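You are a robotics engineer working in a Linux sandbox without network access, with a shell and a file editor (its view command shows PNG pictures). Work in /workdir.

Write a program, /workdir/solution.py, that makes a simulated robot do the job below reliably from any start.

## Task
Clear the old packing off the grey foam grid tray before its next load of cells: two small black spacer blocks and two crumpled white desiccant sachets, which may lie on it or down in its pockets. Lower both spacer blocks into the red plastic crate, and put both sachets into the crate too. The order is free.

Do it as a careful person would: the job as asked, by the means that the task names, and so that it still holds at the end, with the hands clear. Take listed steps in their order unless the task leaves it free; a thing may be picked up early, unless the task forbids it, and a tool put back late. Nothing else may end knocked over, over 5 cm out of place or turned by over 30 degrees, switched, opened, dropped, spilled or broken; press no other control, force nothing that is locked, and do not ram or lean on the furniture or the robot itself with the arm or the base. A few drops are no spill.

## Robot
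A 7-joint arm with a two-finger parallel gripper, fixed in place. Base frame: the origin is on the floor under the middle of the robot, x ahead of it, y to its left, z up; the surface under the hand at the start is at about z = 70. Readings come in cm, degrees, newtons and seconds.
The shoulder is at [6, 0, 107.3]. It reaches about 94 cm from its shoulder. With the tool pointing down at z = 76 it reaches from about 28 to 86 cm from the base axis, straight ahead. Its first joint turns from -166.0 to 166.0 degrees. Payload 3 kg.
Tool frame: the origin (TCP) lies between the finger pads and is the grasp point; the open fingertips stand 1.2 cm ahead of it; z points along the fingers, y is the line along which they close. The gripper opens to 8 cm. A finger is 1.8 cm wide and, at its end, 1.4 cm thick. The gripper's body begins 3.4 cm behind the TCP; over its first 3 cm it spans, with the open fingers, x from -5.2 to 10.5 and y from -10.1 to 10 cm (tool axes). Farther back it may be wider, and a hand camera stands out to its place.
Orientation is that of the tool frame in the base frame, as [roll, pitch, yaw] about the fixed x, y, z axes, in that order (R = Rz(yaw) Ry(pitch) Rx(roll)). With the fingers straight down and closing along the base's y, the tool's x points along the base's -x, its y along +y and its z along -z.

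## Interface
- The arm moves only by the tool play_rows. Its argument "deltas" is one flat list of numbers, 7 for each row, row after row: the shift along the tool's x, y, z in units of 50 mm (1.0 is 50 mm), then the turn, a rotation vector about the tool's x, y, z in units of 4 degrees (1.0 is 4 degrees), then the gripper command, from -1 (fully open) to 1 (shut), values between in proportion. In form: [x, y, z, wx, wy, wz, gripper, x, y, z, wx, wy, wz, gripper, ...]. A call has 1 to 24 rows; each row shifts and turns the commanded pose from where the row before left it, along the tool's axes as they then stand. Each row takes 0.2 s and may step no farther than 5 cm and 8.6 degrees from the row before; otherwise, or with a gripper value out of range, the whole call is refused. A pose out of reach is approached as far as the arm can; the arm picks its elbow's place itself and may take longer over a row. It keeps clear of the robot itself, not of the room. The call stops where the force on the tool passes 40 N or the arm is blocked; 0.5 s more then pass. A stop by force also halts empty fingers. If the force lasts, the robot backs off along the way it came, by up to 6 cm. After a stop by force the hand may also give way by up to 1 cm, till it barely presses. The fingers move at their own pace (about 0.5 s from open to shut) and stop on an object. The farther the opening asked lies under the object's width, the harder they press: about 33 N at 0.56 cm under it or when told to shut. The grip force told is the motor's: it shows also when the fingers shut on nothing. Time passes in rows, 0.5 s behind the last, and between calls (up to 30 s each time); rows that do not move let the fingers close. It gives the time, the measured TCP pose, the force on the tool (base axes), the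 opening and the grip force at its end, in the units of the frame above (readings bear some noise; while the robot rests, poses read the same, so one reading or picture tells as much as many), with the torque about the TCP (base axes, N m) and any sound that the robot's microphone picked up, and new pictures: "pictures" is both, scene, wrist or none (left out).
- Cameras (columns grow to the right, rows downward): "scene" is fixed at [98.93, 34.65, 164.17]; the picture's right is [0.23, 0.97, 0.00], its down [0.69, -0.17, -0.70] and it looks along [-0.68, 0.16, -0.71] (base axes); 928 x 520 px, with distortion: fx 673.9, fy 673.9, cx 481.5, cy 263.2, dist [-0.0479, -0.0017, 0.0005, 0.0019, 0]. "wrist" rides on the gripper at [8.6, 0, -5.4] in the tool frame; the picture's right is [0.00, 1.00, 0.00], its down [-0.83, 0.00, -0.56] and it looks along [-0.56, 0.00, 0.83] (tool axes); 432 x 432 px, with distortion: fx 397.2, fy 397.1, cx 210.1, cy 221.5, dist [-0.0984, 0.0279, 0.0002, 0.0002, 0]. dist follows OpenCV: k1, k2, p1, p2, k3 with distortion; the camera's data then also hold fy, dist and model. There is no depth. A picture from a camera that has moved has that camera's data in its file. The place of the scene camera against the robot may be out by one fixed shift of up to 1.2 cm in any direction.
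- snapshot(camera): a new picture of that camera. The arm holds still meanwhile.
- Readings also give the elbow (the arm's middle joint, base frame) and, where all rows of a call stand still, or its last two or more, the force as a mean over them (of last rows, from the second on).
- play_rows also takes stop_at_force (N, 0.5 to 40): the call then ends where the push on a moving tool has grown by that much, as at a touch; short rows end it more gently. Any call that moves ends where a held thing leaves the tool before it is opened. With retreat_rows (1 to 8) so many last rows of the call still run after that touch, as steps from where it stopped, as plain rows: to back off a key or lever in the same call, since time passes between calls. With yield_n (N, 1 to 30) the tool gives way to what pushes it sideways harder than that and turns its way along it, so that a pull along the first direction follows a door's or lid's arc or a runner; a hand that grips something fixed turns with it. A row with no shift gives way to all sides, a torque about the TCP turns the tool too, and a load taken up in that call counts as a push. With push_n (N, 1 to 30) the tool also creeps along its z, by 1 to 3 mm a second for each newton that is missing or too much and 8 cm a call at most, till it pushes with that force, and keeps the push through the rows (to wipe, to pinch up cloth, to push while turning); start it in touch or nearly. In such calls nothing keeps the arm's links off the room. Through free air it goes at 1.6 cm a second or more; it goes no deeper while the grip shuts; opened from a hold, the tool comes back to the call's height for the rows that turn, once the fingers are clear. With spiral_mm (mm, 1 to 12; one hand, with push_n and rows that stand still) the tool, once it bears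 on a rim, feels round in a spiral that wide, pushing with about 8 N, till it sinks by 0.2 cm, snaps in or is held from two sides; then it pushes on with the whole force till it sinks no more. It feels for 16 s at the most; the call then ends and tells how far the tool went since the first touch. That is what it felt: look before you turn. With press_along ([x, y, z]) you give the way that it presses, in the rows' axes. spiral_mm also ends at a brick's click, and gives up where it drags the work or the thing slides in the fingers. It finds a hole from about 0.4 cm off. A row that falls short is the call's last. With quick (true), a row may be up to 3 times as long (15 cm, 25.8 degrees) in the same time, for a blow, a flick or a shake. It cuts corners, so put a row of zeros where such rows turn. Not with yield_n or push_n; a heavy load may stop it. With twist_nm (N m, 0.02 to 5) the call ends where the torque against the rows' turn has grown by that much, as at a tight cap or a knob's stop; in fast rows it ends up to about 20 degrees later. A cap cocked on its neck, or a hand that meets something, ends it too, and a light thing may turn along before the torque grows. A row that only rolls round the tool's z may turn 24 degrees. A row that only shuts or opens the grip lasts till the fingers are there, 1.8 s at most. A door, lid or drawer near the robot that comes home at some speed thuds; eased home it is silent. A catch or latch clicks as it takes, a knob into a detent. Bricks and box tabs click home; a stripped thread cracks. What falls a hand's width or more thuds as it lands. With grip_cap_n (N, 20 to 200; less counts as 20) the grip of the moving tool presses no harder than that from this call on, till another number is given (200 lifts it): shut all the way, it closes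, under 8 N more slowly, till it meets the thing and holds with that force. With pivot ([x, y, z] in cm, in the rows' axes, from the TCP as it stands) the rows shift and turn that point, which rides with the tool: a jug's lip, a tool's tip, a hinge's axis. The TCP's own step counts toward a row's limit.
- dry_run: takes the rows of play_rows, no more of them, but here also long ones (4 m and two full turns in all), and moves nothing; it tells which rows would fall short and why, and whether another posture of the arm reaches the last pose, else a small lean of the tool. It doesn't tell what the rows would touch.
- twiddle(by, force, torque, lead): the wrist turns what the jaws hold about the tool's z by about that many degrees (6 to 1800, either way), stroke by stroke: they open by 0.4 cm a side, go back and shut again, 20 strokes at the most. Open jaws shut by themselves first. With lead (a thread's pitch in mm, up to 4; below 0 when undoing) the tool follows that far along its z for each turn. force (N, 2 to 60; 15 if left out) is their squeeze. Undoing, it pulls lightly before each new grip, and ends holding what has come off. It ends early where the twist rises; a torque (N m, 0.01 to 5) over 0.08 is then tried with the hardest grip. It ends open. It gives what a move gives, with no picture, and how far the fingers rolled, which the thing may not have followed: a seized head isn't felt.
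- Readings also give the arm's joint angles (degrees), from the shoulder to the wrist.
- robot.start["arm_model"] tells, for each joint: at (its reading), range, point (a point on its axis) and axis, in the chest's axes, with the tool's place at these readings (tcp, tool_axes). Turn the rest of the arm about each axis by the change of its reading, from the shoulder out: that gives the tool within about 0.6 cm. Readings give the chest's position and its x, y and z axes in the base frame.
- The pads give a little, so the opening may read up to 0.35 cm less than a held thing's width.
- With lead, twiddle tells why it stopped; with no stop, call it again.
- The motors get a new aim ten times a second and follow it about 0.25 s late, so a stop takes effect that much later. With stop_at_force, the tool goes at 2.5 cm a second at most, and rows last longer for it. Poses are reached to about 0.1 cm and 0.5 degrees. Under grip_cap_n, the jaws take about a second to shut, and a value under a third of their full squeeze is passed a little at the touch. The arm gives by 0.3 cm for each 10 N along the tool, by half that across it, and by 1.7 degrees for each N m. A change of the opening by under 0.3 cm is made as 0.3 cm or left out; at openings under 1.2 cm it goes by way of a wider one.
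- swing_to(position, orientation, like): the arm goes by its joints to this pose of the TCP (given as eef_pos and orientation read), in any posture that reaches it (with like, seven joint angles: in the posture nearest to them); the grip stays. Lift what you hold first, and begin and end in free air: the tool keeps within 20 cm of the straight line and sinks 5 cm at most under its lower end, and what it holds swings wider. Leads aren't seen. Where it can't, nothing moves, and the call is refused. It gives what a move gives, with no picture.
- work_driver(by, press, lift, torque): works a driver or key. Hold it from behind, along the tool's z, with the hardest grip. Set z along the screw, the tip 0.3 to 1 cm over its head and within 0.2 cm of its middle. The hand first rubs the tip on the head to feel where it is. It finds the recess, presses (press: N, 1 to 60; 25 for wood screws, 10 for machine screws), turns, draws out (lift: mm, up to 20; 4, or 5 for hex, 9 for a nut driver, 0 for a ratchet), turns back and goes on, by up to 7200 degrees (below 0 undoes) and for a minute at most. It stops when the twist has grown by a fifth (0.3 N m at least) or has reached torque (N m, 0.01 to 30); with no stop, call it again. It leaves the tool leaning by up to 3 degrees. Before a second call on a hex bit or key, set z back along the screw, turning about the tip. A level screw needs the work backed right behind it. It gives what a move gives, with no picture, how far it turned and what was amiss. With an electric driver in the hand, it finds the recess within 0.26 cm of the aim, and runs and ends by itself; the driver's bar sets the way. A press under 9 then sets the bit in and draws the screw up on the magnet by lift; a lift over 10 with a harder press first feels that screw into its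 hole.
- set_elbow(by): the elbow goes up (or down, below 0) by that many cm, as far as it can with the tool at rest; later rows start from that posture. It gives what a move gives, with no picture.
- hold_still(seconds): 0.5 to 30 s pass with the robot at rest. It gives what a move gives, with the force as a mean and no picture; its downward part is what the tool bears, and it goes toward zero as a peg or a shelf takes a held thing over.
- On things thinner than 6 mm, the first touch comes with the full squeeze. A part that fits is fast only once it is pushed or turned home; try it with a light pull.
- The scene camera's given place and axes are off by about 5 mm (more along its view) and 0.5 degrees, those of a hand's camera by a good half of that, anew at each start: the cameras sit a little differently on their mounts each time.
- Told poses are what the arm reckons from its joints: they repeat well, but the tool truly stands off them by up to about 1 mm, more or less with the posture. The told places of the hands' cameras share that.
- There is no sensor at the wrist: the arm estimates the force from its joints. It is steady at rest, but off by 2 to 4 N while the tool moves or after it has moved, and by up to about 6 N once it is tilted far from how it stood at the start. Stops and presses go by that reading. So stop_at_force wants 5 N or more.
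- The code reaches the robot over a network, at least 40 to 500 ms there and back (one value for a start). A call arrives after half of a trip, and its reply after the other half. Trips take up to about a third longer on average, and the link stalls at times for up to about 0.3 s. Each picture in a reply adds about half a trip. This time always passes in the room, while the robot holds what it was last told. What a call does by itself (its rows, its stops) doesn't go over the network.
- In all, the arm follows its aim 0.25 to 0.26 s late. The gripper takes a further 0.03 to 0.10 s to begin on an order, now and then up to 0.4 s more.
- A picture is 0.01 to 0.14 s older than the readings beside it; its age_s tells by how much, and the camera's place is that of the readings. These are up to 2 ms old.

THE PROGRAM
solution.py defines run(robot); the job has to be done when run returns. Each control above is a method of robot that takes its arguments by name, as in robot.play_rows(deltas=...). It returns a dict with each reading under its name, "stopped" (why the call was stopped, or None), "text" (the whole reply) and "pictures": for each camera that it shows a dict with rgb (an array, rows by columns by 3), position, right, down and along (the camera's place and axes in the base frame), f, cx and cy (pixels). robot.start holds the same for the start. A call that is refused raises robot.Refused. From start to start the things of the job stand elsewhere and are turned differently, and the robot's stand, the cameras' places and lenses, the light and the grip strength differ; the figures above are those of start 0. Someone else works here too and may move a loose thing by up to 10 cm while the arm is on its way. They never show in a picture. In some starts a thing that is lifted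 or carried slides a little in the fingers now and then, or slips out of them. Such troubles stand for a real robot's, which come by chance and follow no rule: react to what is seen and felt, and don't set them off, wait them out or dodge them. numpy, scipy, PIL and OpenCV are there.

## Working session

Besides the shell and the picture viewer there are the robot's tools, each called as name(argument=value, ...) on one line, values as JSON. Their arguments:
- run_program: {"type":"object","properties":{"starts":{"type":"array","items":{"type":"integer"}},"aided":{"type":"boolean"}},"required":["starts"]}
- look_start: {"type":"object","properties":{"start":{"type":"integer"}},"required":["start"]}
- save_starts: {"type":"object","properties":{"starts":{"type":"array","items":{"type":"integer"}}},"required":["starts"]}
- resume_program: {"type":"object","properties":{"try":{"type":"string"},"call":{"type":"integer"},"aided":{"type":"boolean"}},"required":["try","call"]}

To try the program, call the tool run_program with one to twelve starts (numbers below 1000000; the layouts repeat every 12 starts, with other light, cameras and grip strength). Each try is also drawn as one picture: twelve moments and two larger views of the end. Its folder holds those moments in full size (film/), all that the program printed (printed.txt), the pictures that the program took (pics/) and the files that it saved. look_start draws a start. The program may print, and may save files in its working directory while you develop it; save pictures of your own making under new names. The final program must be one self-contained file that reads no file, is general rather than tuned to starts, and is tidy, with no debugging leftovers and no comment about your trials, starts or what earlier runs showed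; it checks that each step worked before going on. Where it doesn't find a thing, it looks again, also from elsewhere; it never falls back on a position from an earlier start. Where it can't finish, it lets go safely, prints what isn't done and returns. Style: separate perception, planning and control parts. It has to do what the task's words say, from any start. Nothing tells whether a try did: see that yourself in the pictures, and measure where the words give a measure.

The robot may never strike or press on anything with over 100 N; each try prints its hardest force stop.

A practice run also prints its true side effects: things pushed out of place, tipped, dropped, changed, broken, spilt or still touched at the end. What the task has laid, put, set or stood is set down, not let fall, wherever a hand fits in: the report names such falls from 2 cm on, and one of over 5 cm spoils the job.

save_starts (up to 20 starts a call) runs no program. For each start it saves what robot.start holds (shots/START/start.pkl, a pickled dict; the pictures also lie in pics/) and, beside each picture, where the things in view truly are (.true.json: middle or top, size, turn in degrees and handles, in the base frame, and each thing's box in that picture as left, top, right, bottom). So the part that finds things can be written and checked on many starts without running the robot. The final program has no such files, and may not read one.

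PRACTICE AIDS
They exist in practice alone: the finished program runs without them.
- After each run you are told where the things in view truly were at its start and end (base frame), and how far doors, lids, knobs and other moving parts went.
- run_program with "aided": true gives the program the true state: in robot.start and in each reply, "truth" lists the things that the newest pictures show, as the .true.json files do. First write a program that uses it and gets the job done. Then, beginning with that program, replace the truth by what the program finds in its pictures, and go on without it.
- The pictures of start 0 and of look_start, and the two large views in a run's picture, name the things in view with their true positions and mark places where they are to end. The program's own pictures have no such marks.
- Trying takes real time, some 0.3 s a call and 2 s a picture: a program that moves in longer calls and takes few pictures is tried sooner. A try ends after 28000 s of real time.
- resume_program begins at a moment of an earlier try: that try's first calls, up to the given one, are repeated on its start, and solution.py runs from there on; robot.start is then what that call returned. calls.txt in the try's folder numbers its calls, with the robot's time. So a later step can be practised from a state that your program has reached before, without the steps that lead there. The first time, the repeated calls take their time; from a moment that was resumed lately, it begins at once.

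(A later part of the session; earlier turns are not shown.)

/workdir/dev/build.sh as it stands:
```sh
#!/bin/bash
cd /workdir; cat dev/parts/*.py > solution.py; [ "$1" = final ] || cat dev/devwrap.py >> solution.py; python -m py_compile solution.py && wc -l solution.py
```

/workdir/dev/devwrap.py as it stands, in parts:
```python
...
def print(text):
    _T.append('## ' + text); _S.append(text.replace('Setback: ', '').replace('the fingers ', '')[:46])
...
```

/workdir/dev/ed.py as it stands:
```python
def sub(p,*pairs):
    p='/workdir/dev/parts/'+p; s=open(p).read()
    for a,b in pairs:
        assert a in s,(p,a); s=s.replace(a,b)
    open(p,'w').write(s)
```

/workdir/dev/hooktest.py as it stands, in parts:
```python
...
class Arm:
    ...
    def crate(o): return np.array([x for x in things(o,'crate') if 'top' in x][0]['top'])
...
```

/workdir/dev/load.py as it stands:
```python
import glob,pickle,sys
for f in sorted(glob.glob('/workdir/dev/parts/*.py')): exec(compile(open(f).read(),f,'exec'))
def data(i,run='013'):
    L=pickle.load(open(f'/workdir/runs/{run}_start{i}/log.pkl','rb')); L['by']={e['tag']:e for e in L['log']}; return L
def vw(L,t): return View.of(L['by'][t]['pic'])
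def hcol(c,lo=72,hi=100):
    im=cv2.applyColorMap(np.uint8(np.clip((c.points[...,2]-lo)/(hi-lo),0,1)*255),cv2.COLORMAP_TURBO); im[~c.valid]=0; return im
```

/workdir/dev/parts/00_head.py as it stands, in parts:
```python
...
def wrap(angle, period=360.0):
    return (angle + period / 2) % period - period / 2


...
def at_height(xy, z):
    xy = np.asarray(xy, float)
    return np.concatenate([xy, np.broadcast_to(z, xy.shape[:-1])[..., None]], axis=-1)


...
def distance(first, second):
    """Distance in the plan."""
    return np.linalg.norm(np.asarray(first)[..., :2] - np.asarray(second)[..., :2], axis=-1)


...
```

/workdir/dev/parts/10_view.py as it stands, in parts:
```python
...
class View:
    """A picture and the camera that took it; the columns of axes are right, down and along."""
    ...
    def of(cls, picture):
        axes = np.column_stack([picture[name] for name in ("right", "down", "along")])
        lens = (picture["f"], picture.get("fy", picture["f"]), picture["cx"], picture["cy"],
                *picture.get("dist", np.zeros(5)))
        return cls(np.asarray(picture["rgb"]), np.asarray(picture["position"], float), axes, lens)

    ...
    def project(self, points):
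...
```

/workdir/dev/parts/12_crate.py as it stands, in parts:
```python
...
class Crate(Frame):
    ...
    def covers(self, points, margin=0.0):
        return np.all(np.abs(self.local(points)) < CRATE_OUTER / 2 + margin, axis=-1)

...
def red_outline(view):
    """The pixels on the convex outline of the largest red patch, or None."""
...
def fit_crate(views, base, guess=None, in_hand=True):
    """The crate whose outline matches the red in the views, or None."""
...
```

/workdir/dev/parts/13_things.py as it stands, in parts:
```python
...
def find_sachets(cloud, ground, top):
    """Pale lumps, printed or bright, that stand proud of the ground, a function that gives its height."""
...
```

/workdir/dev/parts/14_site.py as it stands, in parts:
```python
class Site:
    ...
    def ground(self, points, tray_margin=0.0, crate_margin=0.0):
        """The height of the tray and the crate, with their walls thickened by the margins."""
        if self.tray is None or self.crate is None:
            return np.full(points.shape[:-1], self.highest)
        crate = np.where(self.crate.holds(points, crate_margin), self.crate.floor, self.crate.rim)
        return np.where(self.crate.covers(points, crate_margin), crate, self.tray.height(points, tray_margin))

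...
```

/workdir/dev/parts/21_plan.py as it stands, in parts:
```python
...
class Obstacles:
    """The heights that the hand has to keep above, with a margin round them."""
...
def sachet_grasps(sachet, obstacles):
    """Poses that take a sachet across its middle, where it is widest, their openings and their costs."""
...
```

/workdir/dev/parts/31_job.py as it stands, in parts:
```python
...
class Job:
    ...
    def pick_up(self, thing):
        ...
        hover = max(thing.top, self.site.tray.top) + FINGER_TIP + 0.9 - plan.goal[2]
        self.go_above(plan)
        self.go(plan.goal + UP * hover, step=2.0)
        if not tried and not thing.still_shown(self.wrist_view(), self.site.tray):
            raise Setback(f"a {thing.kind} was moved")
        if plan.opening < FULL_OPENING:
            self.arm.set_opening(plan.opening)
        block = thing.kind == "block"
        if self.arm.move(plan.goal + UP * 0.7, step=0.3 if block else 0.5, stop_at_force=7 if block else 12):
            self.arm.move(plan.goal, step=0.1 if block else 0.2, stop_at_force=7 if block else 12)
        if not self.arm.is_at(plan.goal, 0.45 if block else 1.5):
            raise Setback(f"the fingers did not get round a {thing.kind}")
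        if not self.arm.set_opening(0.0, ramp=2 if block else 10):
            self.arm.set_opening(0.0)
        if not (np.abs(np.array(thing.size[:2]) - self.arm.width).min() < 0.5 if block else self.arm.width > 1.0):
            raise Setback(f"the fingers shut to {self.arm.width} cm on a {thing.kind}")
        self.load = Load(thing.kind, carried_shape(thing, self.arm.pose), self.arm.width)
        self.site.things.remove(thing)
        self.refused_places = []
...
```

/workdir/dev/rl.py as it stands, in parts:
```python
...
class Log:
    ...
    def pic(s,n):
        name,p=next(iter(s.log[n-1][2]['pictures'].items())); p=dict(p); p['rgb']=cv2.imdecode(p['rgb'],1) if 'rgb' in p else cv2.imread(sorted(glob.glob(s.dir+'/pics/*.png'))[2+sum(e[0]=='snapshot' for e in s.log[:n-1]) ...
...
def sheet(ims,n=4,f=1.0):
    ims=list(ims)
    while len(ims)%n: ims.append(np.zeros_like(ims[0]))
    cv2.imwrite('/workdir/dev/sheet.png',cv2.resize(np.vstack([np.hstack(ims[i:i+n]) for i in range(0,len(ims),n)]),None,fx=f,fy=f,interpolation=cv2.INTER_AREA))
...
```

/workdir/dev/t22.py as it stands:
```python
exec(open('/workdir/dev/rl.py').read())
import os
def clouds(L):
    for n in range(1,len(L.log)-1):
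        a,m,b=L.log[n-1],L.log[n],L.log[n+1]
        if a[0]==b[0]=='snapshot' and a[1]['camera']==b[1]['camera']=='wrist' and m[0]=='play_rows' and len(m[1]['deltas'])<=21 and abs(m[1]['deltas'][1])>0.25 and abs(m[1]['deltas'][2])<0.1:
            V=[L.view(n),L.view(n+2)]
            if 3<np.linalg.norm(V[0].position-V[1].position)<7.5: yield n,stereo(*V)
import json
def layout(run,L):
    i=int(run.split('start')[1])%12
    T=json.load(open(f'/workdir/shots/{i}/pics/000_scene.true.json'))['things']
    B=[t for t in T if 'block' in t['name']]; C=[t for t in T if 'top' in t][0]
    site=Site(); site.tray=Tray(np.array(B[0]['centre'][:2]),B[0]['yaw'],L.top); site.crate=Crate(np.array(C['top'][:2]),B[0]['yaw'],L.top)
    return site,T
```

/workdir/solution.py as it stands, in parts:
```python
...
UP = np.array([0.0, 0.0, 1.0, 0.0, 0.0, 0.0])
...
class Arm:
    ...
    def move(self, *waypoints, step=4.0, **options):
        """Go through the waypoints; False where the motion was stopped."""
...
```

```bash
cd /workdir; grep -n -B8 -A6 'was moved' runs/025_start50/trace.txt | cut -c1-200 | head -50; grep -h 'print_match' runs/02[235]*/trace.txt | awk '{print $4}' | sort -n | tr '\n' ' '
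```

```text
159-   137 t243.3 n2  [13.01, 47.53, 101.04] [-45. -24.] w7.99 F[1.7, 1.8, 0.4] 
160-   139 t244.6 n2  [16.0, 50.42, 101.05] [-45. -24.] w7.99 F[0.0, -0.8, 1.4] 
161-< take_in = None [Sachet([12.9 50.7],123,top 88.0),Block([45.8 59.1],45,(3.5, 7.0, 2.7),81.3,0.76),Sachet([64.1 51. ],146,top 92.5),Block([63.  49.5],135,(3.5, 7.0, 2.7),81.3,0.56)] clutter 0
162-< grasp = Plan([ 12.8  50.7  84.  123.    0.    0. ],8.0,z 104.3) 
163-   141 t247.7 n1  [15.93, 50.39, 104.29] [-45. -24.] w7.99 F[1.5, 1.1, 0.8] 
164-   142 t251.8 n0  [12.81, 50.69, 104.31] [123.  -0.] w7.99 F[0.8, 0.2, 0.7] 
165-   143 t254.0 n8  [12.8, 50.69, 90.16] [123.  -0.] w7.99 F[2.2, 0.4, 1.1] 
166-< print_match = 0.17 
167:! pick_up: a sachet was moved
168:## Setback: a sachet was moved
169-> pick_up(Sachet([12.9 50.7],123,top 88.0))
170-   145 t255.7 n4  [12.71, 50.62, 104.2] [123.   0.] w7.99 F[1.0, 0.1, 0.0] 
171-   146 t257.0 n0  [13.56, 53.0, 104.26] [135. -24.] w7.99 F[1.1, -1.1, 1.0] 
172-   147 t257.8 n1  [13.55, 52.96, 103.16] [135. -24.] w7.99 F[1.2, 0.7, 1.8] 
173-   149 t259.1 n2  [10.73, 50.03, 103.21] [135. -24.] w7.99 F[1.8, -0.2, 2.3] 
174-< take_in = None [Sachet([13.  50.3],126,top 87.9),Block([45.8 59.1],45,(3.5, 7.0, 2.7),81.3,0.76),Sachet([64.1 51. ],146,top 92.5),Block([63.  49.5],135,(3.5, 7.0, 2.7),81.3,0.56)] clutter 0
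0.17 0.33 0.35 0.39 0.40 0.48 0.49 0.50 0.53 0.54 0.55 0.55 0.56 0.57 0.58 0.59 0.59 0.60 0.62 0.62 0.63 0.63 0.64 0.64 0.65 0.66 0.66 0.66 0.67 0.67 0.68 0.69 0.70 0.70 0.71 0.72 0.73 0.73 0.73 0.73 0.74 0.74 0.74 0.75 0.75 0.75 0.75 0.76 0.76 0.76 0.76 0.76 0.77 0.77 0.77 0.77 0.77 0.77 0.77 0.78 0.79 0.80 0.80 0.80 0.80 0.81 0.82 0.82 0.82 0.82 0.82 0.85 0.86 
```

```bash
cd /workdir; python - <<'E'
import json
for i in (0,2,5):
    for t in json.load(open(f'shots/{i}/pics/000_scene.true.json'))['things']:
        if 'sachet' in t['name']: print(i,{k:v for k,v in t.items() if k!='box'})
E
cat > dev/t29.py <<'E'
exec(open('/workdir/dev/t22.py').read())
for run in sys.argv[1:]:
    L=Log(run); site,T=layout(run,L); out=[]
    for n,c in clouds(L):
        if c.views[0].position[2]>116: continue
        for s in find_sachets(c,lambda p: site.ground(p,.6,.6),site.tray.top):
            if site.crate.covers(s.centre) or np.linalg.norm(c.views[0].project(at_height(s.centre,s.top-2))-216)>70: continue
            p,o,cost=sachet_grasps(s,Obstacles(site,[],0.25)); k=cost.argmin()
            out.append(f'{n}: top {s.top:.1f} z {p[k,2]:.1f} cost {cost[k]:.1f} off {distance(p[k],s.centre):.1f} turn {wrap(p[k,3]-s.yaw,180):.0f} lean {p[k,4]:.0f}')
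    print(run,' | '.join(out))
E
python dev/t29.py 025_start4{4,5,6,7,8,9} 025_start5{0,1,2,3,4,5}
```

```text
0 {'name': 'desiccant sachet', 'centre': [32.7, 37.9, 82.2], 'size': [7.5, 11.4, 8.6], 'yaw': 45.0, 'tilt': 0, 'foot_top_z': [77.9, 86.5]}
0 {'name': 'desiccant sachet', 'centre': [4.3, 65.9, 82.9], 'size': [7.1, 11.4, 10.0], 'yaw': 45.0, 'tilt': 0, 'foot_top_z': [77.9, 87.9]}
2 {'name': 'desiccant sachet', 'centre': [40.9, 22.5, 82.2], 'size': [7.5, 11.4, 8.6], 'yaw': 45.0, 'tilt': 0, 'foot_top_z': [77.9, 86.5]}
2 {'name': 'desiccant sachet', 'centre': [12.6, 50.5, 82.9], 'size': [7.1, 11.4, 10.0], 'yaw': 45.0, 'tilt': 0, 'foot_top_z': [77.9, 87.9]}
5 {'name': 'desiccant sachet', 'centre': [34.3, 19.0, 82.2], 'size': [7.5, 11.4, 8.6], 'yaw': 45.0, 'tilt': 0, 'foot_top_z': [77.9, 86.5]}
5 {'name': 'desiccant sachet', 'centre': [6.0, 47.0, 82.9], 'size': [7.1, 11.4, 10.0], 'yaw': 45.0, 'tilt': 0, 'foot_top_z': [77.9, 87.9]}
025_start44 145: top 85.8 z 82.1 cost 0.4 off 0.2 turn 0 lean 0 | 171: top 87.5 z 82.8 cost 0.0 off 0.0 turn 0 lean 0
025_start45 155: top 87.3 z 82.6 cost 0.4 off 0.1 turn 0 lean 0 | 180: top 86.1 z 81.8 cost 0.5 off 0.1 turn 0 lean 0
025_start46 92: top 86.0 z 81.7 cost 0.5 off 0.2 turn 0 lean 0 | 118: top 87.5 z 82.7 cost 0.1 off 0.1 turn 0 lean 0
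025_start47 91: top 87.2 z 82.2 cost 0.0 off 0.0 turn 0 lean 0 | 116: top 85.7 z 81.9 cost 0.2 off 0.2 turn 0 lean 0
025_start48 88: top 85.4 z 81.9 cost 0.3 off 0.1 turn 0 lean 0 | 113: top 86.9 z 82.4 cost 0.1 off 0.1 turn 0 lean 0
025_start49 123: top 85.7 z 82.0 cost 0.4 off 0.1 turn 0 lean 0 | 148: top 87.6 z 82.8 cost 0.3 off 0.0 turn 0 lean 0
025_start50 113: top 86.3 z 82.3 cost 1.2 off 0.1 turn 0 lean 0 | 138: top 88.0 z 83.1 cost 0.3 off 0.1 turn 0 lean 0 | 148: top 87.9 z 82.9 cost 0.0 off 0.1 turn 0 lean 0
025_start51 91: top 85.5 z 81.9 cost 0.8 off 0.1 turn 0 lean 0 | 116: top 87.6 z 83.0 cost 0.0 off 0.1 turn 0 lean 0
025_start52 117: top 87.6 z 83.0 cost 0.0 off 0.1 turn 0 lean 0 | 143: top 85.5 z 82.0 cost 0.8 off 0.0 turn 0 lean 0
025_start53 91: top 87.3 z 82.8 cost 0.2 off 0.1 turn 0 lean 0 | 117: top 85.9 z 82.1 cost 0.3 off 0.1 turn 0 lean 0
025_start54 91: top 86.9 z 82.8 cost 0.1 off 0.1 turn 0 lean 0 | 116: top 85.7 z 82.0 cost 0.4 off 0.1 turn 0 lean 0
025_start55 92: top 85.7 z 81.8 cost 0.3 off 0.1 turn 0 lean 0 | 117: top 87.6 z 83.0 cost 0.0 off 0.1 turn 0 lean 0
```

```bash
cd /workdir; python - <<'E'
exec(open('dev/ed.py').read())
sub('31_job.py',
('''        if self.arm.move(plan.goal + UP * 0.7, step=0.3 if block else 0.5, stop_at_force=7 if block else 12):
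            self.arm.move(plan.goal, step=0.1 if block else 0.2, stop_at_force=7 if block else 12)
''','''        if self.arm.move(plan.goal + UP * 0.7, step=0.3 if block else 0.4, stop_at_force=7 if block else 9):
            self.arm.move(plan.goal, step=0.1 if block else 0.2, stop_at_force=7 if block else 9)
'''))
E
dev/build.sh; cp solution.py dev/bak/sol_026.py
```

```text
1539 solution.py
```

run_program(starts=[56,57,58,59,60,61,62,63,64,65,66,67])

```text
start 56: the program ran to its end; ended at 289 s after 138 calls; force stops 0; side effects: none; picture: runs/028_start56/film.png
truly, at the start (base frame, cm): spacer block middle [22.5, 36.7, 75.7], turned 45.0 degrees; reject crate top [50.9, 50.9, 81.3], turned 135.0 degrees; spacer block middle [52.0, 7.2, 75.7], turned 45.0 degrees; desiccant sachet middle [36.2, 13.8, 82.2], turned 45.0 degrees; desiccant sachet middle [7.9, 41.8, 82.9], turned 45.0 degrees
truly, at the end (base frame, cm): spacer block middle [41.5, 50.8, 82.6], turned 45.0 degrees; reject crate top [50.8, 51.1, 81.3], turned 135.0 degrees; spacer block middle [60.8, 50.9, 82.6], turned 44.0 degrees; desiccant sachet middle [50.7, 40.4, 85.6], turned 144.0 degrees; desiccant sachet middle [43.4, 60.8, 86.3], turned 53.0 degrees; reject crate middle [50.8, 51.1, 88.6], turned 135.0 degrees
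1x Done: both spacer blocks and both sachets are

start 57: the program ran to its end; ended at 304 s after 138 calls; force stops 0; side effects: none; picture: runs/028_start57/film.png
truly, at the start (base frame, cm): spacer block middle [24.2, 55.5, 75.7], turned 45.0 degrees; reject crate top [52.6, 69.8, 81.3], turned 135.0 degrees; spacer block middle [53.6, 26.0, 75.7], turned 45.0 degrees; desiccant sachet middle [37.8, 32.7, 82.2], turned 45.0 degrees; desiccant sachet middle [9.5, 60.7, 82.9], turned 45.0 degrees
truly, at the end (base frame, cm): spacer block middle [52.6, 60.2, 82.6], turned 45.0 degrees; reject crate top [52.4, 69.9, 81.3], turned 135.0 degrees; spacer block middle [44.3, 68.2, 82.6], turned 44.0 degrees; desiccant sachet middle [49.0, 64.6, 85.7], turned 138.0 degrees; desiccant sachet middle [58.7, 66.9, 86.3], turned -37.0 degrees; reject crate middle [52.4, 69.9, 88.6], turned 135.0 degrees
1x Done: both spacer blocks and both sachets are

start 58: the program ran to its end; ended at 260 s after 134 calls; force stops 0; side effects: sachet was dropped, not set down; desiccant sachet was let fall 17 cm into its place; picture: runs/028_start58/film.png
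truly, at the start (base frame, cm): spacer block middle [29.6, 36.0, 75.7], turned 45.0 degrees; spacer block middle [59.1, 6.5, 75.7], turned 45.0 degrees; desiccant sachet middle [43.3, 13.1, 82.2], turned 45.0 degrees; desiccant sachet middle [15.0, 41.1, 82.9], turned 45.0 degrees
truly, at the end (base frame, cm): spacer block middle [58.1, 40.4, 82.6], turned 45.0 degrees; reject crate top [57.9, 50.3, 81.3], turned 135.0 degrees; spacer block middle [51.4, 59.9, 82.6], turned 135.0 degrees; desiccant sachet middle [65.7, 51.1, 85.6], turned -44.0 degrees; desiccant sachet middle [47.1, 55.8, 85.4], turned 65.0 degrees; reject crate middle [57.9, 50.3, 88.6], turned 135.0 degrees; foam grid tray middle [60.4, 66.8, 75.0], turned 45.0 degrees
1x a sachet slipped out of the fingers; 1x Done: both spacer blocks and both sachets are

start 59: the program ran to its end; ended at 267 s after 137 calls; force stops 0; side effects: none; picture: runs/028_start59/film.png
truly, at the start (base frame, cm): spacer block middle [40.6, 10.0, 75.7], turned 0.0 degrees; reject crate top [70.7, 0.0, 81.3], turned 90.0 degrees; spacer block middle [40.6, -31.7, 75.7], turned 0.0 degrees; desiccant sachet middle [34.1, -15.8, 82.2], turned 0.0 degrees; desiccant sachet middle [33.8, 24.0, 82.9], turned 0.0 degrees
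truly, at the end (base frame, cm): spacer block middle [63.6, 6.5, 82.6], turned 0.0 degrees; reject crate top [70.7, 0.2, 81.3], turned 90.0 degrees; spacer block middle [77.5, -7.2, 82.6], turned 0.0 degrees; desiccant sachet middle [68.7, -11.6, 85.6], turned -1.0 degrees; desiccant sachet middle [72.1, 11.1, 86.3], turned 4.0 degrees; reject crate middle [70.7, 0.2, 88.6], turned 90.0 degrees; foam grid tray middle [84.2, 10.1, 75.0], turned 0.0 degrees
1x Done: both spacer blocks and both sachets are

start 60: the program ran to its end; ended at 407 s after 227 calls; force stops 0; side effects: none; picture: runs/028_start60/film.png
truly, at the start (base frame, cm): spacer block middle [19.0, 60.7, 75.7], turned 45.0 degrees; reject crate top [47.4, 75.0, 81.3], turned 135.0 degrees; spacer block middle [48.5, 31.2, 75.7], turned 45.0 degrees; desiccant sachet middle [32.7, 37.9, 82.2], turned 45.0 degrees; desiccant sachet middle [4.3, 65.9, 82.9], turned 45.0 degrees
truly, at the end (base frame, cm): spacer block middle [47.4, 65.1, 82.6], turned 45.0 degrees; reject crate top [47.3, 75.1, 81.3], turned 135.0 degrees; spacer block middle [42.7, 75.0, 82.6], turned 43.0 degrees; desiccant sachet middle [43.9, 68.7, 85.7], turned 135.0 degrees; desiccant sachet middle [32.9, 80.7, 84.6], turned 30.0 degrees; reject crate middle [47.3, 75.1, 88.6], turned 135.0 degrees; foam grid tray middle [49.8, 91.6, 75.0], turned 45.0 degrees
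1x a block was moved; 4x a block slipped out of the fingers; 1x Done: both spacer blocks and both sachets are

start 61: the program ran to its end; ended at 341 s after 169 calls; force stops 0; side effects: none; picture: runs/028_start61/film.png
truly, at the start (base frame, cm): spacer block middle [26.8, 33.8, 75.7], turned 45.0 degrees; reject crate top [55.2, 48.1, 81.3], turned 135.0 degrees; spacer block middle [56.3, 4.4, 75.7], turned 45.0 degrees; desiccant sachet middle [40.4, 11.0, 82.2], turned 45.0 degrees; desiccant sachet middle [12.1, 39.0, 82.9], turned 45.0 degrees
truly, at the end (base frame, cm): spacer block middle [54.8, 37.9, 82.6], turned 45.0 degrees; reject crate top [55.0, 48.2, 81.3], turned 135.0 degrees; spacer block middle [65.0, 48.0, 82.6], turned 45.0 degrees; desiccant sachet middle [54.9, 57.2, 85.6], turned 132.0 degrees; desiccant sachet middle [46.3, 48.1, 86.3], turned 144.0 degrees; reject crate middle [55.0, 48.2, 88.6], turned 135.0 degrees; foam grid tray middle [57.6, 64.7, 75.0], turned 45.0 degrees
1x a block was moved; 1x no room to grasp a block; 1x Done: both spacer blocks and both sachets are

start 62: the program ran to its end; ended at 245 s after 136 calls; force stops 0; side effects: none; picture: runs/028_start62/film.png
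truly, at the start (base frame, cm): spacer block middle [27.3, 45.4, 75.7], turned 45.0 degrees; reject crate top [55.6, 59.6, 81.3], turned 135.0 degrees; spacer block middle [56.7, 15.9, 75.7], turned 45.0 degrees; desiccant sachet middle [40.9, 22.5, 82.2], turned 45.0 degrees; desiccant sachet middle [12.6, 50.5, 82.9], turned 45.0 degrees
truly, at the end (base frame, cm): spacer block middle [45.8, 59.0, 82.6], turned 45.0 degrees; reject crate top [55.5, 59.7, 81.3], turned 135.0 degrees; spacer block middle [63.0, 49.6, 82.6], turned -32.0 degrees; desiccant sachet middle [47.8, 66.9, 84.8], turned -137.0 degrees; desiccant sachet middle [54.0, 52.2, 86.3], turned 146.0 degrees; reject crate middle [55.5, 59.7, 88.6], turned 135.0 degrees
1x a block slipped out of the fingers; 1x Done: both spacer blocks and both sachets are

start 63: the program ran to its end; ended at 252 s after 143 calls; force stops 0; side effects: none; picture: runs/028_start63/film.png
truly, at the start (base frame, cm): spacer block middle [21.3, 56.6, 75.7], turned 45.0 degrees; reject crate top [49.7, 70.8, 81.3], turned 135.0 degrees; spacer block middle [50.7, 27.1, 75.7], turned 45.0 degrees; desiccant sachet middle [34.9, 33.8, 82.2], turned 45.0 degrees; desiccant sachet middle [6.6, 61.8, 82.9], turned 45.0 degrees
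truly, at the end (base frame, cm): spacer block middle [49.6, 61.3, 82.6], turned 45.0 degrees; spacer block middle [40.7, 70.1, 82.6], turned 45.0 degrees; desiccant sachet middle [50.8, 70.6, 85.6], turned 136.0 degrees; desiccant sachet middle [41.0, 71.8, 89.0], turned 148.0 degrees; reject crate middle [49.6, 70.9, 88.6], turned 135.0 degrees; foam grid tray middle [52.1, 87.5, 75.0], turned 45.0 degrees
1x Done: both spacer blocks and both sachets are

start 64: the program ran to its end; ended at 257 s after 137 calls; force stops 0; side effects: none; picture: runs/028_start64/film.png
truly, at the start (base frame, cm): spacer block middle [22.5, 50.1, 75.7], turned 45.0 degrees; reject crate top [50.9, 64.3, 81.3], turned 135.0 degrees; spacer block middle [52.0, 20.6, 75.7], turned 45.0 degrees; desiccant sachet middle [36.2, 27.3, 82.2], turned 45.0 degrees; desiccant sachet middle [7.9, 55.3, 82.9], turned 45.0 degrees
truly, at the end (base frame, cm): spacer block middle [41.3, 64.1, 82.6], turned 46.0 degrees; spacer block middle [51.0, 54.4, 82.6], turned 45.0 degrees; desiccant sachet middle [59.2, 56.5, 85.6], turned 34.0 degrees; desiccant sachet middle [49.4, 62.3, 86.3], turned 54.0 degrees; reject crate middle [50.8, 64.4, 88.6], turned 135.0 degrees
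1x Done: both spacer blocks and both sachets are

start 65: the program ran to its end; ended at 372 s after 179 calls; force stops 0; side effects: none; picture: runs/028_start65/film.png
truly, at the start (base frame, cm): spacer block middle [20.6, 41.8, 75.7], turned 45.0 degrees; reject crate top [49.0, 56.1, 81.3], turned 135.0 degrees; spacer block middle [50.1, 12.3, 75.7], turned 45.0 degrees; desiccant sachet middle [34.3, 19.0, 82.2], turned 45.0 degrees; desiccant sachet middle [6.0, 47.0, 82.9], turned 45.0 degrees
truly, at the end (base frame, cm): spacer block middle [49.2, 46.5, 82.6], turned 45.0 degrees; reject crate top [48.9, 56.2, 81.3], turned 135.0 degrees; spacer block middle [49.2, 65.8, 82.6], turned 45.0 degrees; desiccant sachet middle [59.3, 56.3, 85.6], turned -45.0 degrees; desiccant sachet middle [39.6, 62.2, 86.3], turned 50.0 degrees; reject crate middle [48.9, 56.2, 88.6], turned 135.0 degrees; foam grid tray middle [51.4, 72.8, 75.0], turned 45.0 degrees
1x a block was moved; 1x Done: both spacer blocks and both sachets are

start 66: the program ran to its end; ended at 1259 s after 834 calls; force stops 0; side effects: none; picture: runs/028_start66/film.png
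truly, at the start (base frame, cm): spacer block middle [20.6, 34.8, 75.7], turned 45.0 degrees; reject crate top [49.0, 49.0, 81.3], turned 135.0 degrees; spacer block middle [50.1, 5.3, 75.7], turned 45.0 degrees; desiccant sachet middle [34.3, 11.9, 82.2], turned 45.0 degrees; desiccant sachet middle [6.0, 39.9, 82.9], turned 45.0 degrees
truly, at the end (base frame, cm): spacer block middle [48.4, 38.9, 82.6], turned 45.0 degrees; reject crate top [49.0, 49.0, 81.3], turned 135.0 degrees; spacer block middle [38.3, 55.9, 82.6], turned 135.0 degrees; desiccant sachet middle [51.0, 50.3, 84.8], turned 43.0 degrees; desiccant sachet middle [5.9, 40.0, 82.9], turned 45.0 degrees; reject crate middle [49.0, 49.0, 88.6], turned 135.0 degrees; foam grid tray middle [51.5, 65.6, 75.0], turned 45.0 degrees
52x the crate was moved; 1x Not done: 2 sachet(s) not seen in the crate.

start 67: the program ran to its end; ended at 253 s after 138 calls; force stops 0; side effects: none; picture: runs/028_start67/film.png
truly, at the start (base frame, cm): spacer block middle [36.7, 43.7, 75.7], turned 45.0 degrees; reject crate top [65.1, 58.0, 81.3], turned 135.0 degrees; spacer block middle [66.2, 14.2, 75.7], turned 45.0 degrees; desiccant sachet middle [50.3, 20.9, 82.2], turned 45.0 degrees; desiccant sachet middle [22.0, 48.9, 82.9], turned 45.0 degrees
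truly, at the end (base frame, cm): spacer block middle [64.7, 48.0, 82.6], turned 45.0 degrees; reject crate top [65.0, 58.0, 81.3], turned 135.0 degrees; spacer block middle [55.4, 58.0, 82.6], turned -135.0 degrees; desiccant sachet middle [68.8, 53.0, 85.7], turned 137.0 degrees; desiccant sachet middle [61.8, 64.9, 86.3], turned -51.0 degrees; reject crate middle [65.0, 58.0, 88.6], turned 135.0 degrees; foam grid tray middle [67.5, 74.6, 75.0], turned 45.0 degrees
1x Done: both spacer blocks and both sachets are
```

```bash
cd /workdir; grep -n -B32 -A4 'sachet slipped' runs/028_start58/trace.txt | cut -c1-190 | head -60
```

```text
122-> arrived_in_crate(sachet,[65.3 50.8])
123-   108 t212.2 n2  [65.21, 50.6, 104.62] [45.  0.] w8.01 F[-1.0, -0.9, -1.5] 
124-   109 t215.7 n0  [64.35, 53.45, 114.18] [165. -29.] w8.01 F[-0.2, -1.8, -1.5] 
125-   111 t217.9 n2  [62.89, 48.22, 114.17] [165. -29.] w8.01 F[-0.4, -2.1, 0.8] 
126-< take_in = None [Block([51.3 59.8],135,(3.5, 7.0, 2.7),81.3,0.77),Block([58.1 40.6],45,(3.5, 7.0, 2.7),81.3,0.70),Sachet([65.4 51. ],-138,top 89.3),Sachet([15.1 41.3],126,top 87.2)] clu
127-< arrived_in_crate = True 
128-> pick_up(Sachet([15.1 41.3],126,top 87.2))
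129-   113 t223.8 n1  [62.9, 48.21, 114.18] [165. -29.] w8.01 F[-0.4, -2.1, 0.7] 
130-   114 t226.3 n0  [15.79, 43.46, 104.59] [135. -24.] w8.01 F[-0.1, -1.8, -1.1] 
131-   115 t227.3 n1  [15.85, 43.61, 102.36] [135. -24.] w8.01 F[-0.4, -2.1, 1.1] 
132-   117 t228.8 n2  [12.96, 40.66, 102.33] [135. -24.] w8.01 F[2.7, -3.0, -0.9] 
133-< take_in = None [Sachet([15.1 41.3],126,top 87.4),Block([51.3 59.8],135,(3.5, 7.0, 2.7),81.3,0.77),Block([58.1 40.6],45,(3.5, 7.0, 2.7),81.3,0.70),Sachet([65.4 51. ],-138,top 89.3)] clu
134-< grasp = Plan([ 15.1  41.2  82.8 125.6   0.    0. ],8.0,z 104.6) 
135-   119 t232.1 n1  [12.95, 40.68, 104.56] [135. -24.] w8.01 F[1.1, -1.6, -0.9] 
136-   120 t233.4 n0  [15.05, 41.26, 104.53] [126.  -0.] w8.01 F[-1.8, 1.4, -1.3] 
137-   121 t235.8 n8  [15.16, 41.27, 89.62] [125.   0.] w8.01 F[-0.8, 1.9, 0.3] 
138-< print_match = 0.73 
139-   123 t240.1 n16 {'stop_at_force': 9} [15.03, 41.25, 83.38] [125.   0.] w8.01 F[-2.3, -1.4, 0.6] 
140-   124 t241.6 n4 {'stop_at_force': 9} [15.08, 41.14, 82.81] [126.  -0.] w8.01 F[-1.0, -0.7, 2.7] 
141-   125 t246.2 n12  [15.13, 41.2, 82.88] [126.   0.] w4.17 F[-0.7, -0.4, 3.0] 
142-> set_down()
143-< set_down = Plan([ 49.3  51.   86.3 224.9   0.    0. ],8.0,z 103.9) 
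144-   126 t248.7 n6  [15.09, 41.24, 103.78] [126.  -0.] w4.17 F[-0.9, -1.6, -1.2] 
145-   127 t251.4 n24  [42.55, 50.99, 103.71] [110.  -0.] w0.0 F[-2.7, -0.6, -0.3] stopped in row 11: the held thing left the tool; the commanded pose is
146-   128 t252.7 n3  [42.53, 50.99, 103.7] [110.  -0.] w0.0 F[-2.6, -0.3, -0.4] 
147-   129 t254.4 n3  [42.53, 50.99, 103.7] [110.  -0.] w7.98 F[-2.5, -0.4, -0.4] 
148-> arrived_in_crate(sachet,[42.5 51. ])
149-   130 t255.4 n1  [42.54, 50.99, 104.62] [110.  -0.] w7.98 F[0.2, 0.1, -0.8] 
150-   131 t257.9 n0  [50.44, 55.01, 114.23] [125. -29.] w7.98 F[-1.3, -2.7, 0.5] 
151-   133 t259.6 n2  [45.9, 51.82, 114.21] [125. -29.] w7.98 F[0.9, -1.7, -0.6] 
152-< take_in = None [Block([58.  40.4],44,(3.5, 7.0, 2.7),81.3,0.76),Sachet([46.8 55.6],141,top 88.5),Sachet([65.1 51. ],53,top 88.5),Block([51.3 59.8],135,(3.5, 7.0, 2.7),81.3,0.77)] clutt
153-< arrived_in_crate = True 
154:! set_down: a sachet slipped out of the fingers
155:## Setback: a sachet slipped out of the fingers
156-## Done: both spacer blocks and both sachets are in the crate.
```

```bash
cd /workdir; grep -n -E 'crate_has_moved =|measure_crate|^##' runs/028_start66/trace.txt | cut -c1-150 | head -14; grep -n -m1 -B12 'crate_has_moved = True' runs/028_start66/trace.txt | cut -c1-170
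```

```text
19:> measure_crate([.,.])
24:< measure_crate = None [49.  48.9] 44.9
57:< crate_has_moved = True 
58:> measure_crate()
63:< measure_crate = None [48.3 48.6] 45.1
69:## Setback: the crate was moved
75:< crate_has_moved = False 
105:< crate_has_moved = False 
135:< crate_has_moved = True 
136:> measure_crate()
141:< measure_crate = None [48.5 49.4] 44.8
147:## Setback: the crate was moved
153:< crate_has_moved = True 
154:> measure_crate()
45-   44 t76.7 n4  [50.94, 3.48, 104.52] [-164.  -20.] w8.02 F[1.0, -1.5, -1.9] 
46-   45 t81.3 n0  [49.91, 5.25, 104.52] [45. -0.] w8.02 F[0.0, 1.7, 0.3] 
47-   46 t84.4 n12  [50.07, 5.4, 82.07] [45.  0.] w8.02 F[-0.4, 0.7, 0.3] 
48-< still_shown = True 
49-   48 t88.8 n16 {'stop_at_force': 7} [49.92, 5.29, 77.57] [45.  0.] w8.02 F[-0.2, -0.8, 1.7] 
50-   49 t91.1 n8 {'stop_at_force': 7} [49.92, 5.34, 76.92] [45.  0.] w8.02 F[0.2, 0.9, 1.2] 
51-   50 t93.0 n4  [49.93, 5.33, 76.91] [45. -0.] w6.95 F[1.3, 1.2, 0.0] 
52-> set_down()
53-< set_down = Plan([49.  58.6 83.8 44.9  0.   0. ],8.0,z 101.4) 
54-   51 t95.7 n7  [49.74, 5.37, 101.33] [45. -0.] w6.95 F[1.0, -1.1, 0.0] 
55-   52 t100.5 n20  [49.16, 58.53, 101.3] [45. -0.] w6.95 F[2.5, -0.7, -2.8] 
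56-> crate_has_moved()
57:< crate_has_moved = True 
```

View /workdir/runs/028_start58/film.png

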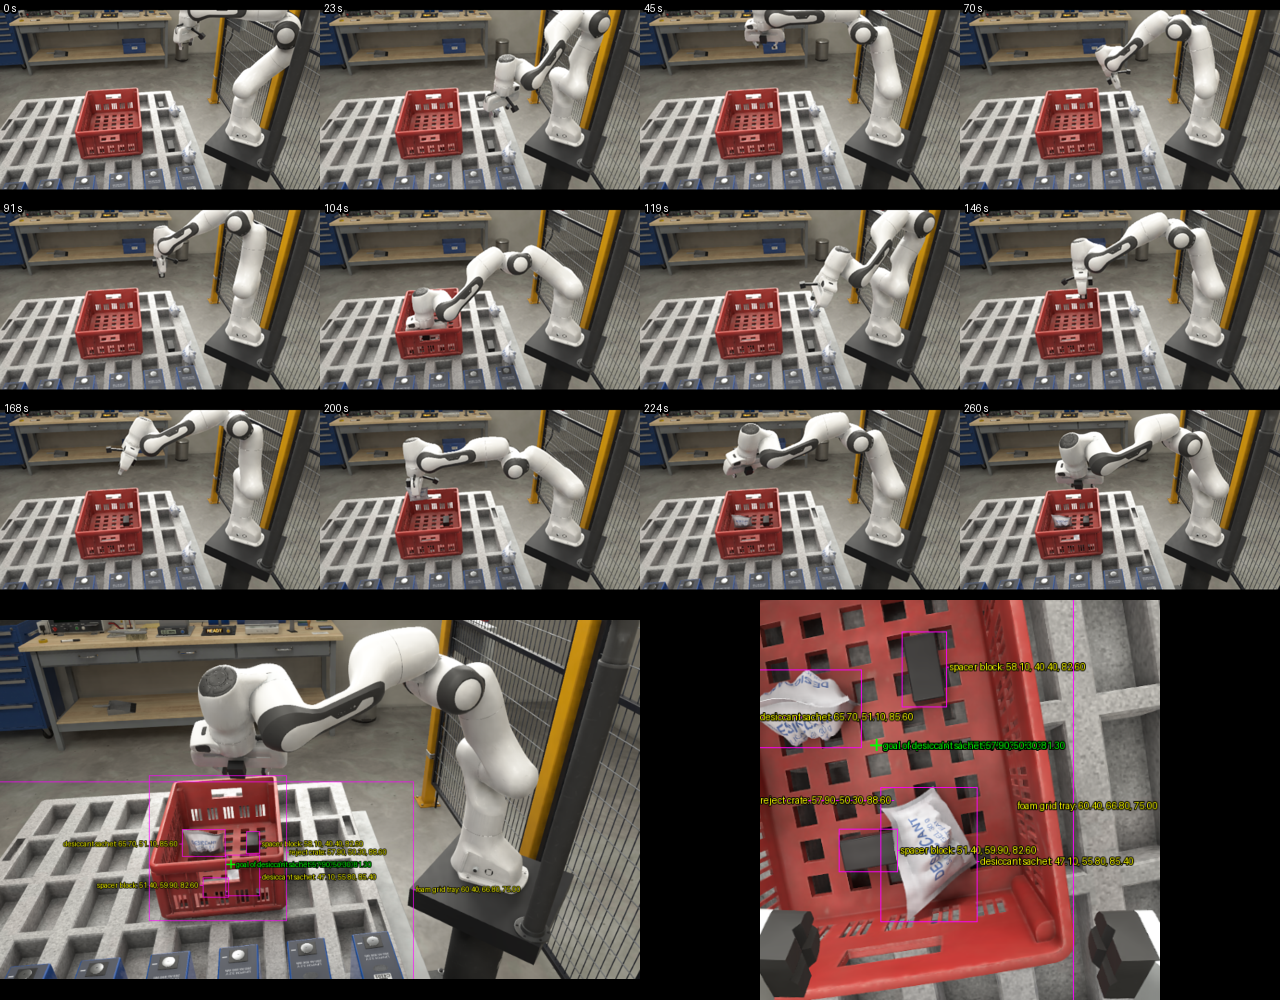

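```bash
cd /workdir; ls runs/028_start58 runs/028_start58/film; cat > dev/t30.py <<'E'
import re,sys,glob
for f in sorted(sum([glob.glob(f'/workdir/runs/{p}*/trace.txt') for p in sys.argv[1:]],[])):
    L=open(f).read().split('\n'); out=[]; cur=None
    for l in L:
        if l.startswith('> pick_up'): cur=[] if 'Sachet' in l else None; 
        if cur is None: continue
        if l.startswith('> arrived'): out.append(' '.join(cur)); cur=None; continue
        m=re.match(r'< set_down = Plan\(\[\s*\S+\s+\S+\s+(\S+)\s+\S+\s+(\S+)',l)
        if m: cur.append(f'P{m.group(1)}/{m.group(2)}')
        m=re.match(r'\s+\d+ t.*?\[[-\d.]+, [-\d.]+, ([\d.]+)\].* w([\d.]+) ',l)
        if m and float(m.group(2))<7.5:
            z,w=float(m.group(1)),m.group(2)
            cur.append(f'{z:.1f}:{w}' if not any(c[0]=='P' for c in cur) or 'force' in l else w)
    print(f.split('/')[3][:11],' || '.join(out))
E
python dev/t30.py 023 025 028
```

```text
runs/028_start58:
calls.txt
film
film.png
log.pkl
pics
printed.txt
solution.py
trace.txt

runs/028_start58/film:
00_0s.png
01_23s.png
02_45s.png
03_70s.png
04_91s.png
05_104s.png
06_119s.png
07_146s.png
08_168s.png
09_200s.png
10_224s.png
11_260s.png
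023_start32 82.1:4.62 P86.5/0. 4.62 4.59 4.54 85.5:4.56 || 83.8:3.81 P87.1/0. 3.64 3.61 3.61 87.5:3.61
023_start33 81.9:4.35 P87.9/0. 4.35 4.35 4.26 4.26 4.26 86.4:4.26 || 83.8:3.71 P89./-24. 3.7 3.7 3.7 88.7:3.68
023_start34 81.8:4.2 P87.5/0. 4.2 4.2 4.2 86.0:4.2 || 83.6:3.5 P88.5/6. 3.5 3.5 3.5 87.1:3.47
023_start35 83.7:4.08 P88.3/0. 4.05 4.05 4.05 87.3:4.05 || 82.2:4.95 P85.3/0. 4.95 4.95 4.95 85.6:4.95
023_start36 81.9:4.18 P87.6/0. 4.14 4.14 4.14 4.14 4.14 88.2:4.14 || 83.7:3.56 P91.7/-24. 3.56 3.56 3.56 91.2:3.53
023_start37 82.1:4.72 P85.5/0. 4.72 4.72 4.72 85.5:4.72 || 83.8:3.98 P87.2/0. 3.82 3.82 3.82 87.4:3.82
023_start38 83.1:4.26 P86.3/0. 4.26 4.26 4.26 86.4:4.26 || 81.8:4.52 P85.9/12. 4.52 4.52 4.52 85.6:4.52
023_start39 81.8:4.19 P87./0. 4.19 4.19 4.19 4.19 4.19 85.5:4.15 || 84.0:3.53 P88./18. 3.53 3.44 3.44 88.1:3.44
023_start40 83.8:3.92 P83.6/0. P89.8/0. 3.92 3.92 3.92 88.3:3.92 || 81.9:4.72 P83.7/-9. P86.4/-24. 4.52 4.52 4.52 86.8:4.52
023_start41 82.0:7.28 82.0:4.4 P83.5/0. P87.7/0. 4.4 4.32 4.34 4.34 86.3:4.34 || 83.5:3.6 P83.5/0. P86.9/0. 3.54 3.56 3.56 87.6:3.54
023_start42 81.9:4.26 P86.1/0. 4.28 4.26 4.26 86.0:4.26 || 83.2:3.99 P89.2/0. 4.01 3.99 4.01 87.6:4.01
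023_start43 82.1:4.56 P88.1/0. 4.56 4.56 4.56 86.5:4.56 || 83.9:3.81 P87.8/18. 3.81 3.81 3.81 88.0:3.74
025_start44 81.9:4.45 P83.5/0. P85.2/0. 4.45 4.43 4.43 4.43 85.3:4.43 || 83.6:3.66 P83.5/0. P87./0. 3.66 3.66 3.66 3.66 87.2:3.66
025_start45 83.7:3.96 P87.5/18. 3.88 3.84 3.84 87.3:3.8 || 82.1:4.76 P87.1/0. 4.76 4.76 4.76 85.6:4.76
025_start46 82.1:4.32 P85.4/0. 4.32 4.28 4.28 4.28 85.4:4.28 || 84.0:3.54 P87.4/0. 3.47 3.47 3.47 3.47 87.4:3.47
025_start47 83.2:4.45 P87./0. 4.45 4.45 4.45 86.5:4.45 || 81.9:4.79 P87.9/0. 4.67 4.67 4.67 86.4:4.67
025_start48 81.7:4.79 P87.6/0. 4.79 4.76 4.76 87.8:4.76 || 82.9:4.42 P87.6/-18. 3.88 3.88 3.88 101.9:3.84 3.84 P88.4/-24. 3.84 0.0 0.0
025_start49 81.8:4.84 P85.3/0. 4.84 4.82 4.82 85.5:4.82 || 83.8:4.03 P87.1/0. 3.92 3.92 3.92 87.4:3.92
025_start50 82.2:4.59 P88.1/0. 4.59 4.59 4.56 88.4:4.56 || 84.1:2.82 P87.8/0. 2.82 2.41 2.41 87.9:2.41
025_start51 81.8:4.91 P86.2/12. 4.88 4.88 4.88 86.5:4.88 || 83.9:4.0 P89.2/-24. 3.96 3.96 3.96 3.98 89.1:3.96
025_start52 84.0:3.55 P87.1/0. 3.49 3.49 3.49 3.49 87.6:3.49 || 81.8:4.21 P86.9/12. 4.21 4.21 4.21 86.6:4.21
025_start53 83.5:4.08 P86.9/0. 4.07 4.08 4.07 4.07 87.3:4.06 || 82.0:4.75 P85.9/6. 4.75 4.73 4.72 85.9:4.73
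025_start54 82.9:4.23 P85.9/0. 4.23 4.23 4.23 87.3:3.8 || 81.9:4.44 P85.8/0. 4.44 4.38 4.38 85.7:4.38
025_start55 81.9:4.5 P86.7/0. 4.5 4.35 4.35 85.7:4.35 || 83.9:3.75 P88.3/18. 3.73 3.73 3.73 88.2:3.75
028_start56 83.0:5.56 83.0:4.0 P86.4/0. 3.98 3.98 3.98 86.3:3.98 || 81.9:4.44 P86.1/0. 4.42 4.42 4.42 85.5:4.42
028_start57 82.0:4.52 P87./0. 4.52 4.34 4.34 85.6:4.34 || 82.8:6.32 82.8:4.11 P89.6/18. 4.06 4.06 4.06 88.0:4.06
028_start58 82.0:4.55 P85.4/0. 4.51 4.41 4.41 85.5:4.41 || 82.9:4.17 P86.3/0. 4.17 0.0 0.0
028_start59 82.0:4.14 P85.3/0. 4.18 4.18 4.18 85.5:4.14 || 82.9:3.96 P86.3/0. 3.96 3.96 3.96 86.5:3.96
028_start60 82.4:4.72 P87.6/-6. 4.72 4.7 4.7 86.0:4.7 || 83.2:4.51 P89./-18. 4.13 3.92 3.89 3.89 90.6:3.83
028_start61 82.0:4.77 P83.6/0. P85.4/0. 4.77 4.77 4.77 85.4:4.77 || 82.9:4.53 P83.6/0. P86.3/0. 4.5 4.5 4.5 4.5 86.4:4.5
028_start62 82.2:4.3 P86.7/0. 3.63 3.63 3.63 3.63 86.5:3.61 || 82.8:4.12 P86.2/0. 4.14 4.12 4.12 4.12 86.2:4.12
028_start63 81.9:4.65 P86.4/-12. 4.64 4.52 4.52 86.6:4.52 || 82.8:4.25 P89.5/-6. 4.22 4.21 4.21 4.21 89.6:4.21
028_start64 82.1:4.37 P86.8/0. 4.39 4.39 4.41 85.6:4.41 || 82.9:4.28 P86.4/0. 4.28 4.28 4.28 86.2:4.28
028_start65 82.9:4.05 P86.3/0. 4.05 4.03 4.03 86.6:4.03 || 82.1:4.27 P85.4/0. 4.27 4.27 4.27 85.5:4.27
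028_start66 
028_start67 82.1:4.22 P85.6/-12. 4.22 4.22 4.22 86.7:4.22 || 82.6:3.94 P88.1/18. 3.94 3.94 3.94 86.8:3.94
```

```bash
cd /workdir; cat > dev/mkx.py <<'E'
import pickle,sys,numpy as np
run,call,mode=sys.argv[1],int(sys.argv[2]),sys.argv[3]
L=pickle.load(open(f'/workdir/runs/{run}/log.pkl','rb'))['log']
rows=np.reshape(L[call][1]['deltas'],(-1,7)).copy()
if mode=='high': rows[:6,2]-=0.2
if mode=='part': rows=rows[:7]
open('/workdir/solution.py','w').write(f'''
def run(robot):
    r=robot.play_rows(deltas={[round(float(x),6) for x in rows.ravel()]},pictures="both")
    print(r["eef_pos"],r["grip_width"],r["stopped"],[ (t["centre"],t.get("foot_top_z"),t.get("tilt")) for t in (r.get("truth") or []) if "sachet" in t["name"]] if not isinstance(r.get("truth"),dict) else r["truth"])
''')
E
python dev/mkx.py 028_start58 126 high; python - <<'E'
import pickle
L=pickle.load(open('/workdir/runs/028_start58/log.pkl','rb'))['log']
print(L[126][2]['text'][:700])
E
sed -n 124,128p runs/028_start58/calls.txt | cut -c1-100
```

```text
t: 251.4
eef_pos: [42.55, 50.99, 103.71]
orientation: [-180.0, 0.0, -69.8]
contact_force: [-2.7, -0.6, -0.3]
moment: [-0.07, -0.32, -0.15]
grip_width: 0.0
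gripper_force: 26.2
joint angles: [59.4, 15.3, -5.6, 103.4, 1.7, 61.4, -56.9]
elbow: [14.99, 13.61, 135.6]
joints allow a turn about the tool's z of: [180.0, -150.0]
chest position: [0.02, 0.02, 107.31]
chest axes: [[1.0, 0.0, -0.0001], [0.0, 1.0, -0.0001], [0.0001, 0.0001, 1.0]]
heard: thud
stopped in row 11: the held thing left the tool; the commanded pose is now the measured one
124 241.6 s play_rows
125 246.2 s play_rows
126 248.7 s play_rows
127 251.4 s play_rows
128 252.7 s play_rows
```

resume_program(try="028_start58", call=126, aided=true)

```text
start 58: the program ran to its end; ended at 255 s after 1 calls; force stops 0; side effects: sachet is still touched; picture: runs/029_start58/film.png
truly, at the start (base frame, cm): spacer block middle [29.6, 36.0, 75.7], turned 45.0 degrees; spacer block middle [59.1, 6.5, 75.7], turned 45.0 degrees; desiccant sachet middle [43.3, 13.1, 82.2], turned 45.0 degrees; desiccant sachet middle [15.0, 41.1, 82.9], turned 45.0 degrees
truly, at the end (base frame, cm): spacer block middle [58.1, 40.4, 82.6], turned 45.0 degrees; spacer block middle [51.3, 59.8, 82.6], turned 135.0 degrees; desiccant sachet middle [65.7, 51.1, 85.6], turned -44.0 degrees; desiccant sachet middle [47.9, 51.1, 108.9], turned 127.0 degrees; reject crate middle [57.9, 50.3, 88.6], turned 135.0 degrees; foam grid tray middle [60.4, 66.8, 75.0], turned 45.0 degrees
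[48.11, 51.09, 109.7] 3.71 None [([65.7, 51.1, 85.6], [81.3, 89.9], 0), ([47.9, 51.1, 108.9], [103.2, 114.6], 12)]
```

```bash
cd /workdir; python dev/mkx.py 028_start58 126 part
```

```text
(no output)
```

resume_program(try="028_start58", call=126, aided=true)

```text
start 58: the program ran to its end; ended at 251 s after 1 calls; force stops 0; side effects: sachet is still touched; picture: runs/030_start58/film.png
truly, at the start (base frame, cm): spacer block middle [29.6, 36.0, 75.7], turned 45.0 degrees; spacer block middle [59.1, 6.5, 75.7], turned 45.0 degrees; desiccant sachet middle [43.3, 13.1, 82.2], turned 45.0 degrees; desiccant sachet middle [15.0, 41.1, 82.9], turned 45.0 degrees
truly, at the end (base frame, cm): spacer block middle [58.1, 40.4, 82.6], turned 45.0 degrees; spacer block middle [51.3, 59.8, 82.6], turned 135.0 degrees; desiccant sachet middle [65.7, 51.1, 85.6], turned -44.0 degrees; desiccant sachet middle [34.9, 50.2, 103.6], turned 26.0 degrees; reject crate middle [57.9, 50.3, 88.6], turned 135.0 degrees; battery cell middle [8.9, 74.3, 84.7], turned 45.0 degrees; battery cell middle [17.8, 83.2, 84.7], turned 45.0 degrees; foam grid tray middle [60.4, 66.8, 75.0], turned 45.0 degrees; battery cell middle [0.1, 65.5, 84.7], turned 45.0 degrees
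[35.22, 50.09, 103.76] 4.17 None [([65.7, 51.1, 85.6], [81.3, 89.9], 0), ([34.9, 50.2, 103.6], [98.5, 108.8], 2)]
```

```bash
cd /workdir; cat > dev/t31.py <<'E'
exec(open('/workdir/dev/rl.py').read())
L=Log('028_start66'); ns=[n+1 for n,e in enumerate(L.log) if e[0]=='snapshot' and e[1]['camera']=='scene']; print(ns[:8])
ims=[]
for p in [L.start['pictures']['scene']]+[L.pic(n) for n in (ns[0],ns[3],ns[4])]:
    v=View.of(p); im=v.rgb.copy(); o=red_outline(v); c=fit_crate([v],80.1,in_hand=False); print(c.centre,c.yaw)
    for x,y in o.astype(int): cv2.circle(im,(x,y),1,(0,255,0),-1)
    ims.append(im[60:520,150:700,::-1])
sheet(ims,2)
E
python dev/t31.py
```

```text
[53, 67, 92, 117, 131, 145, 159, 173]
[47.7 50.1] 46.588134149572134
[47.6 49.9] 46.492022439184325
[47.6 49.7] 46.32477456001571
[47.6 49.8] 46.51708013749481
```

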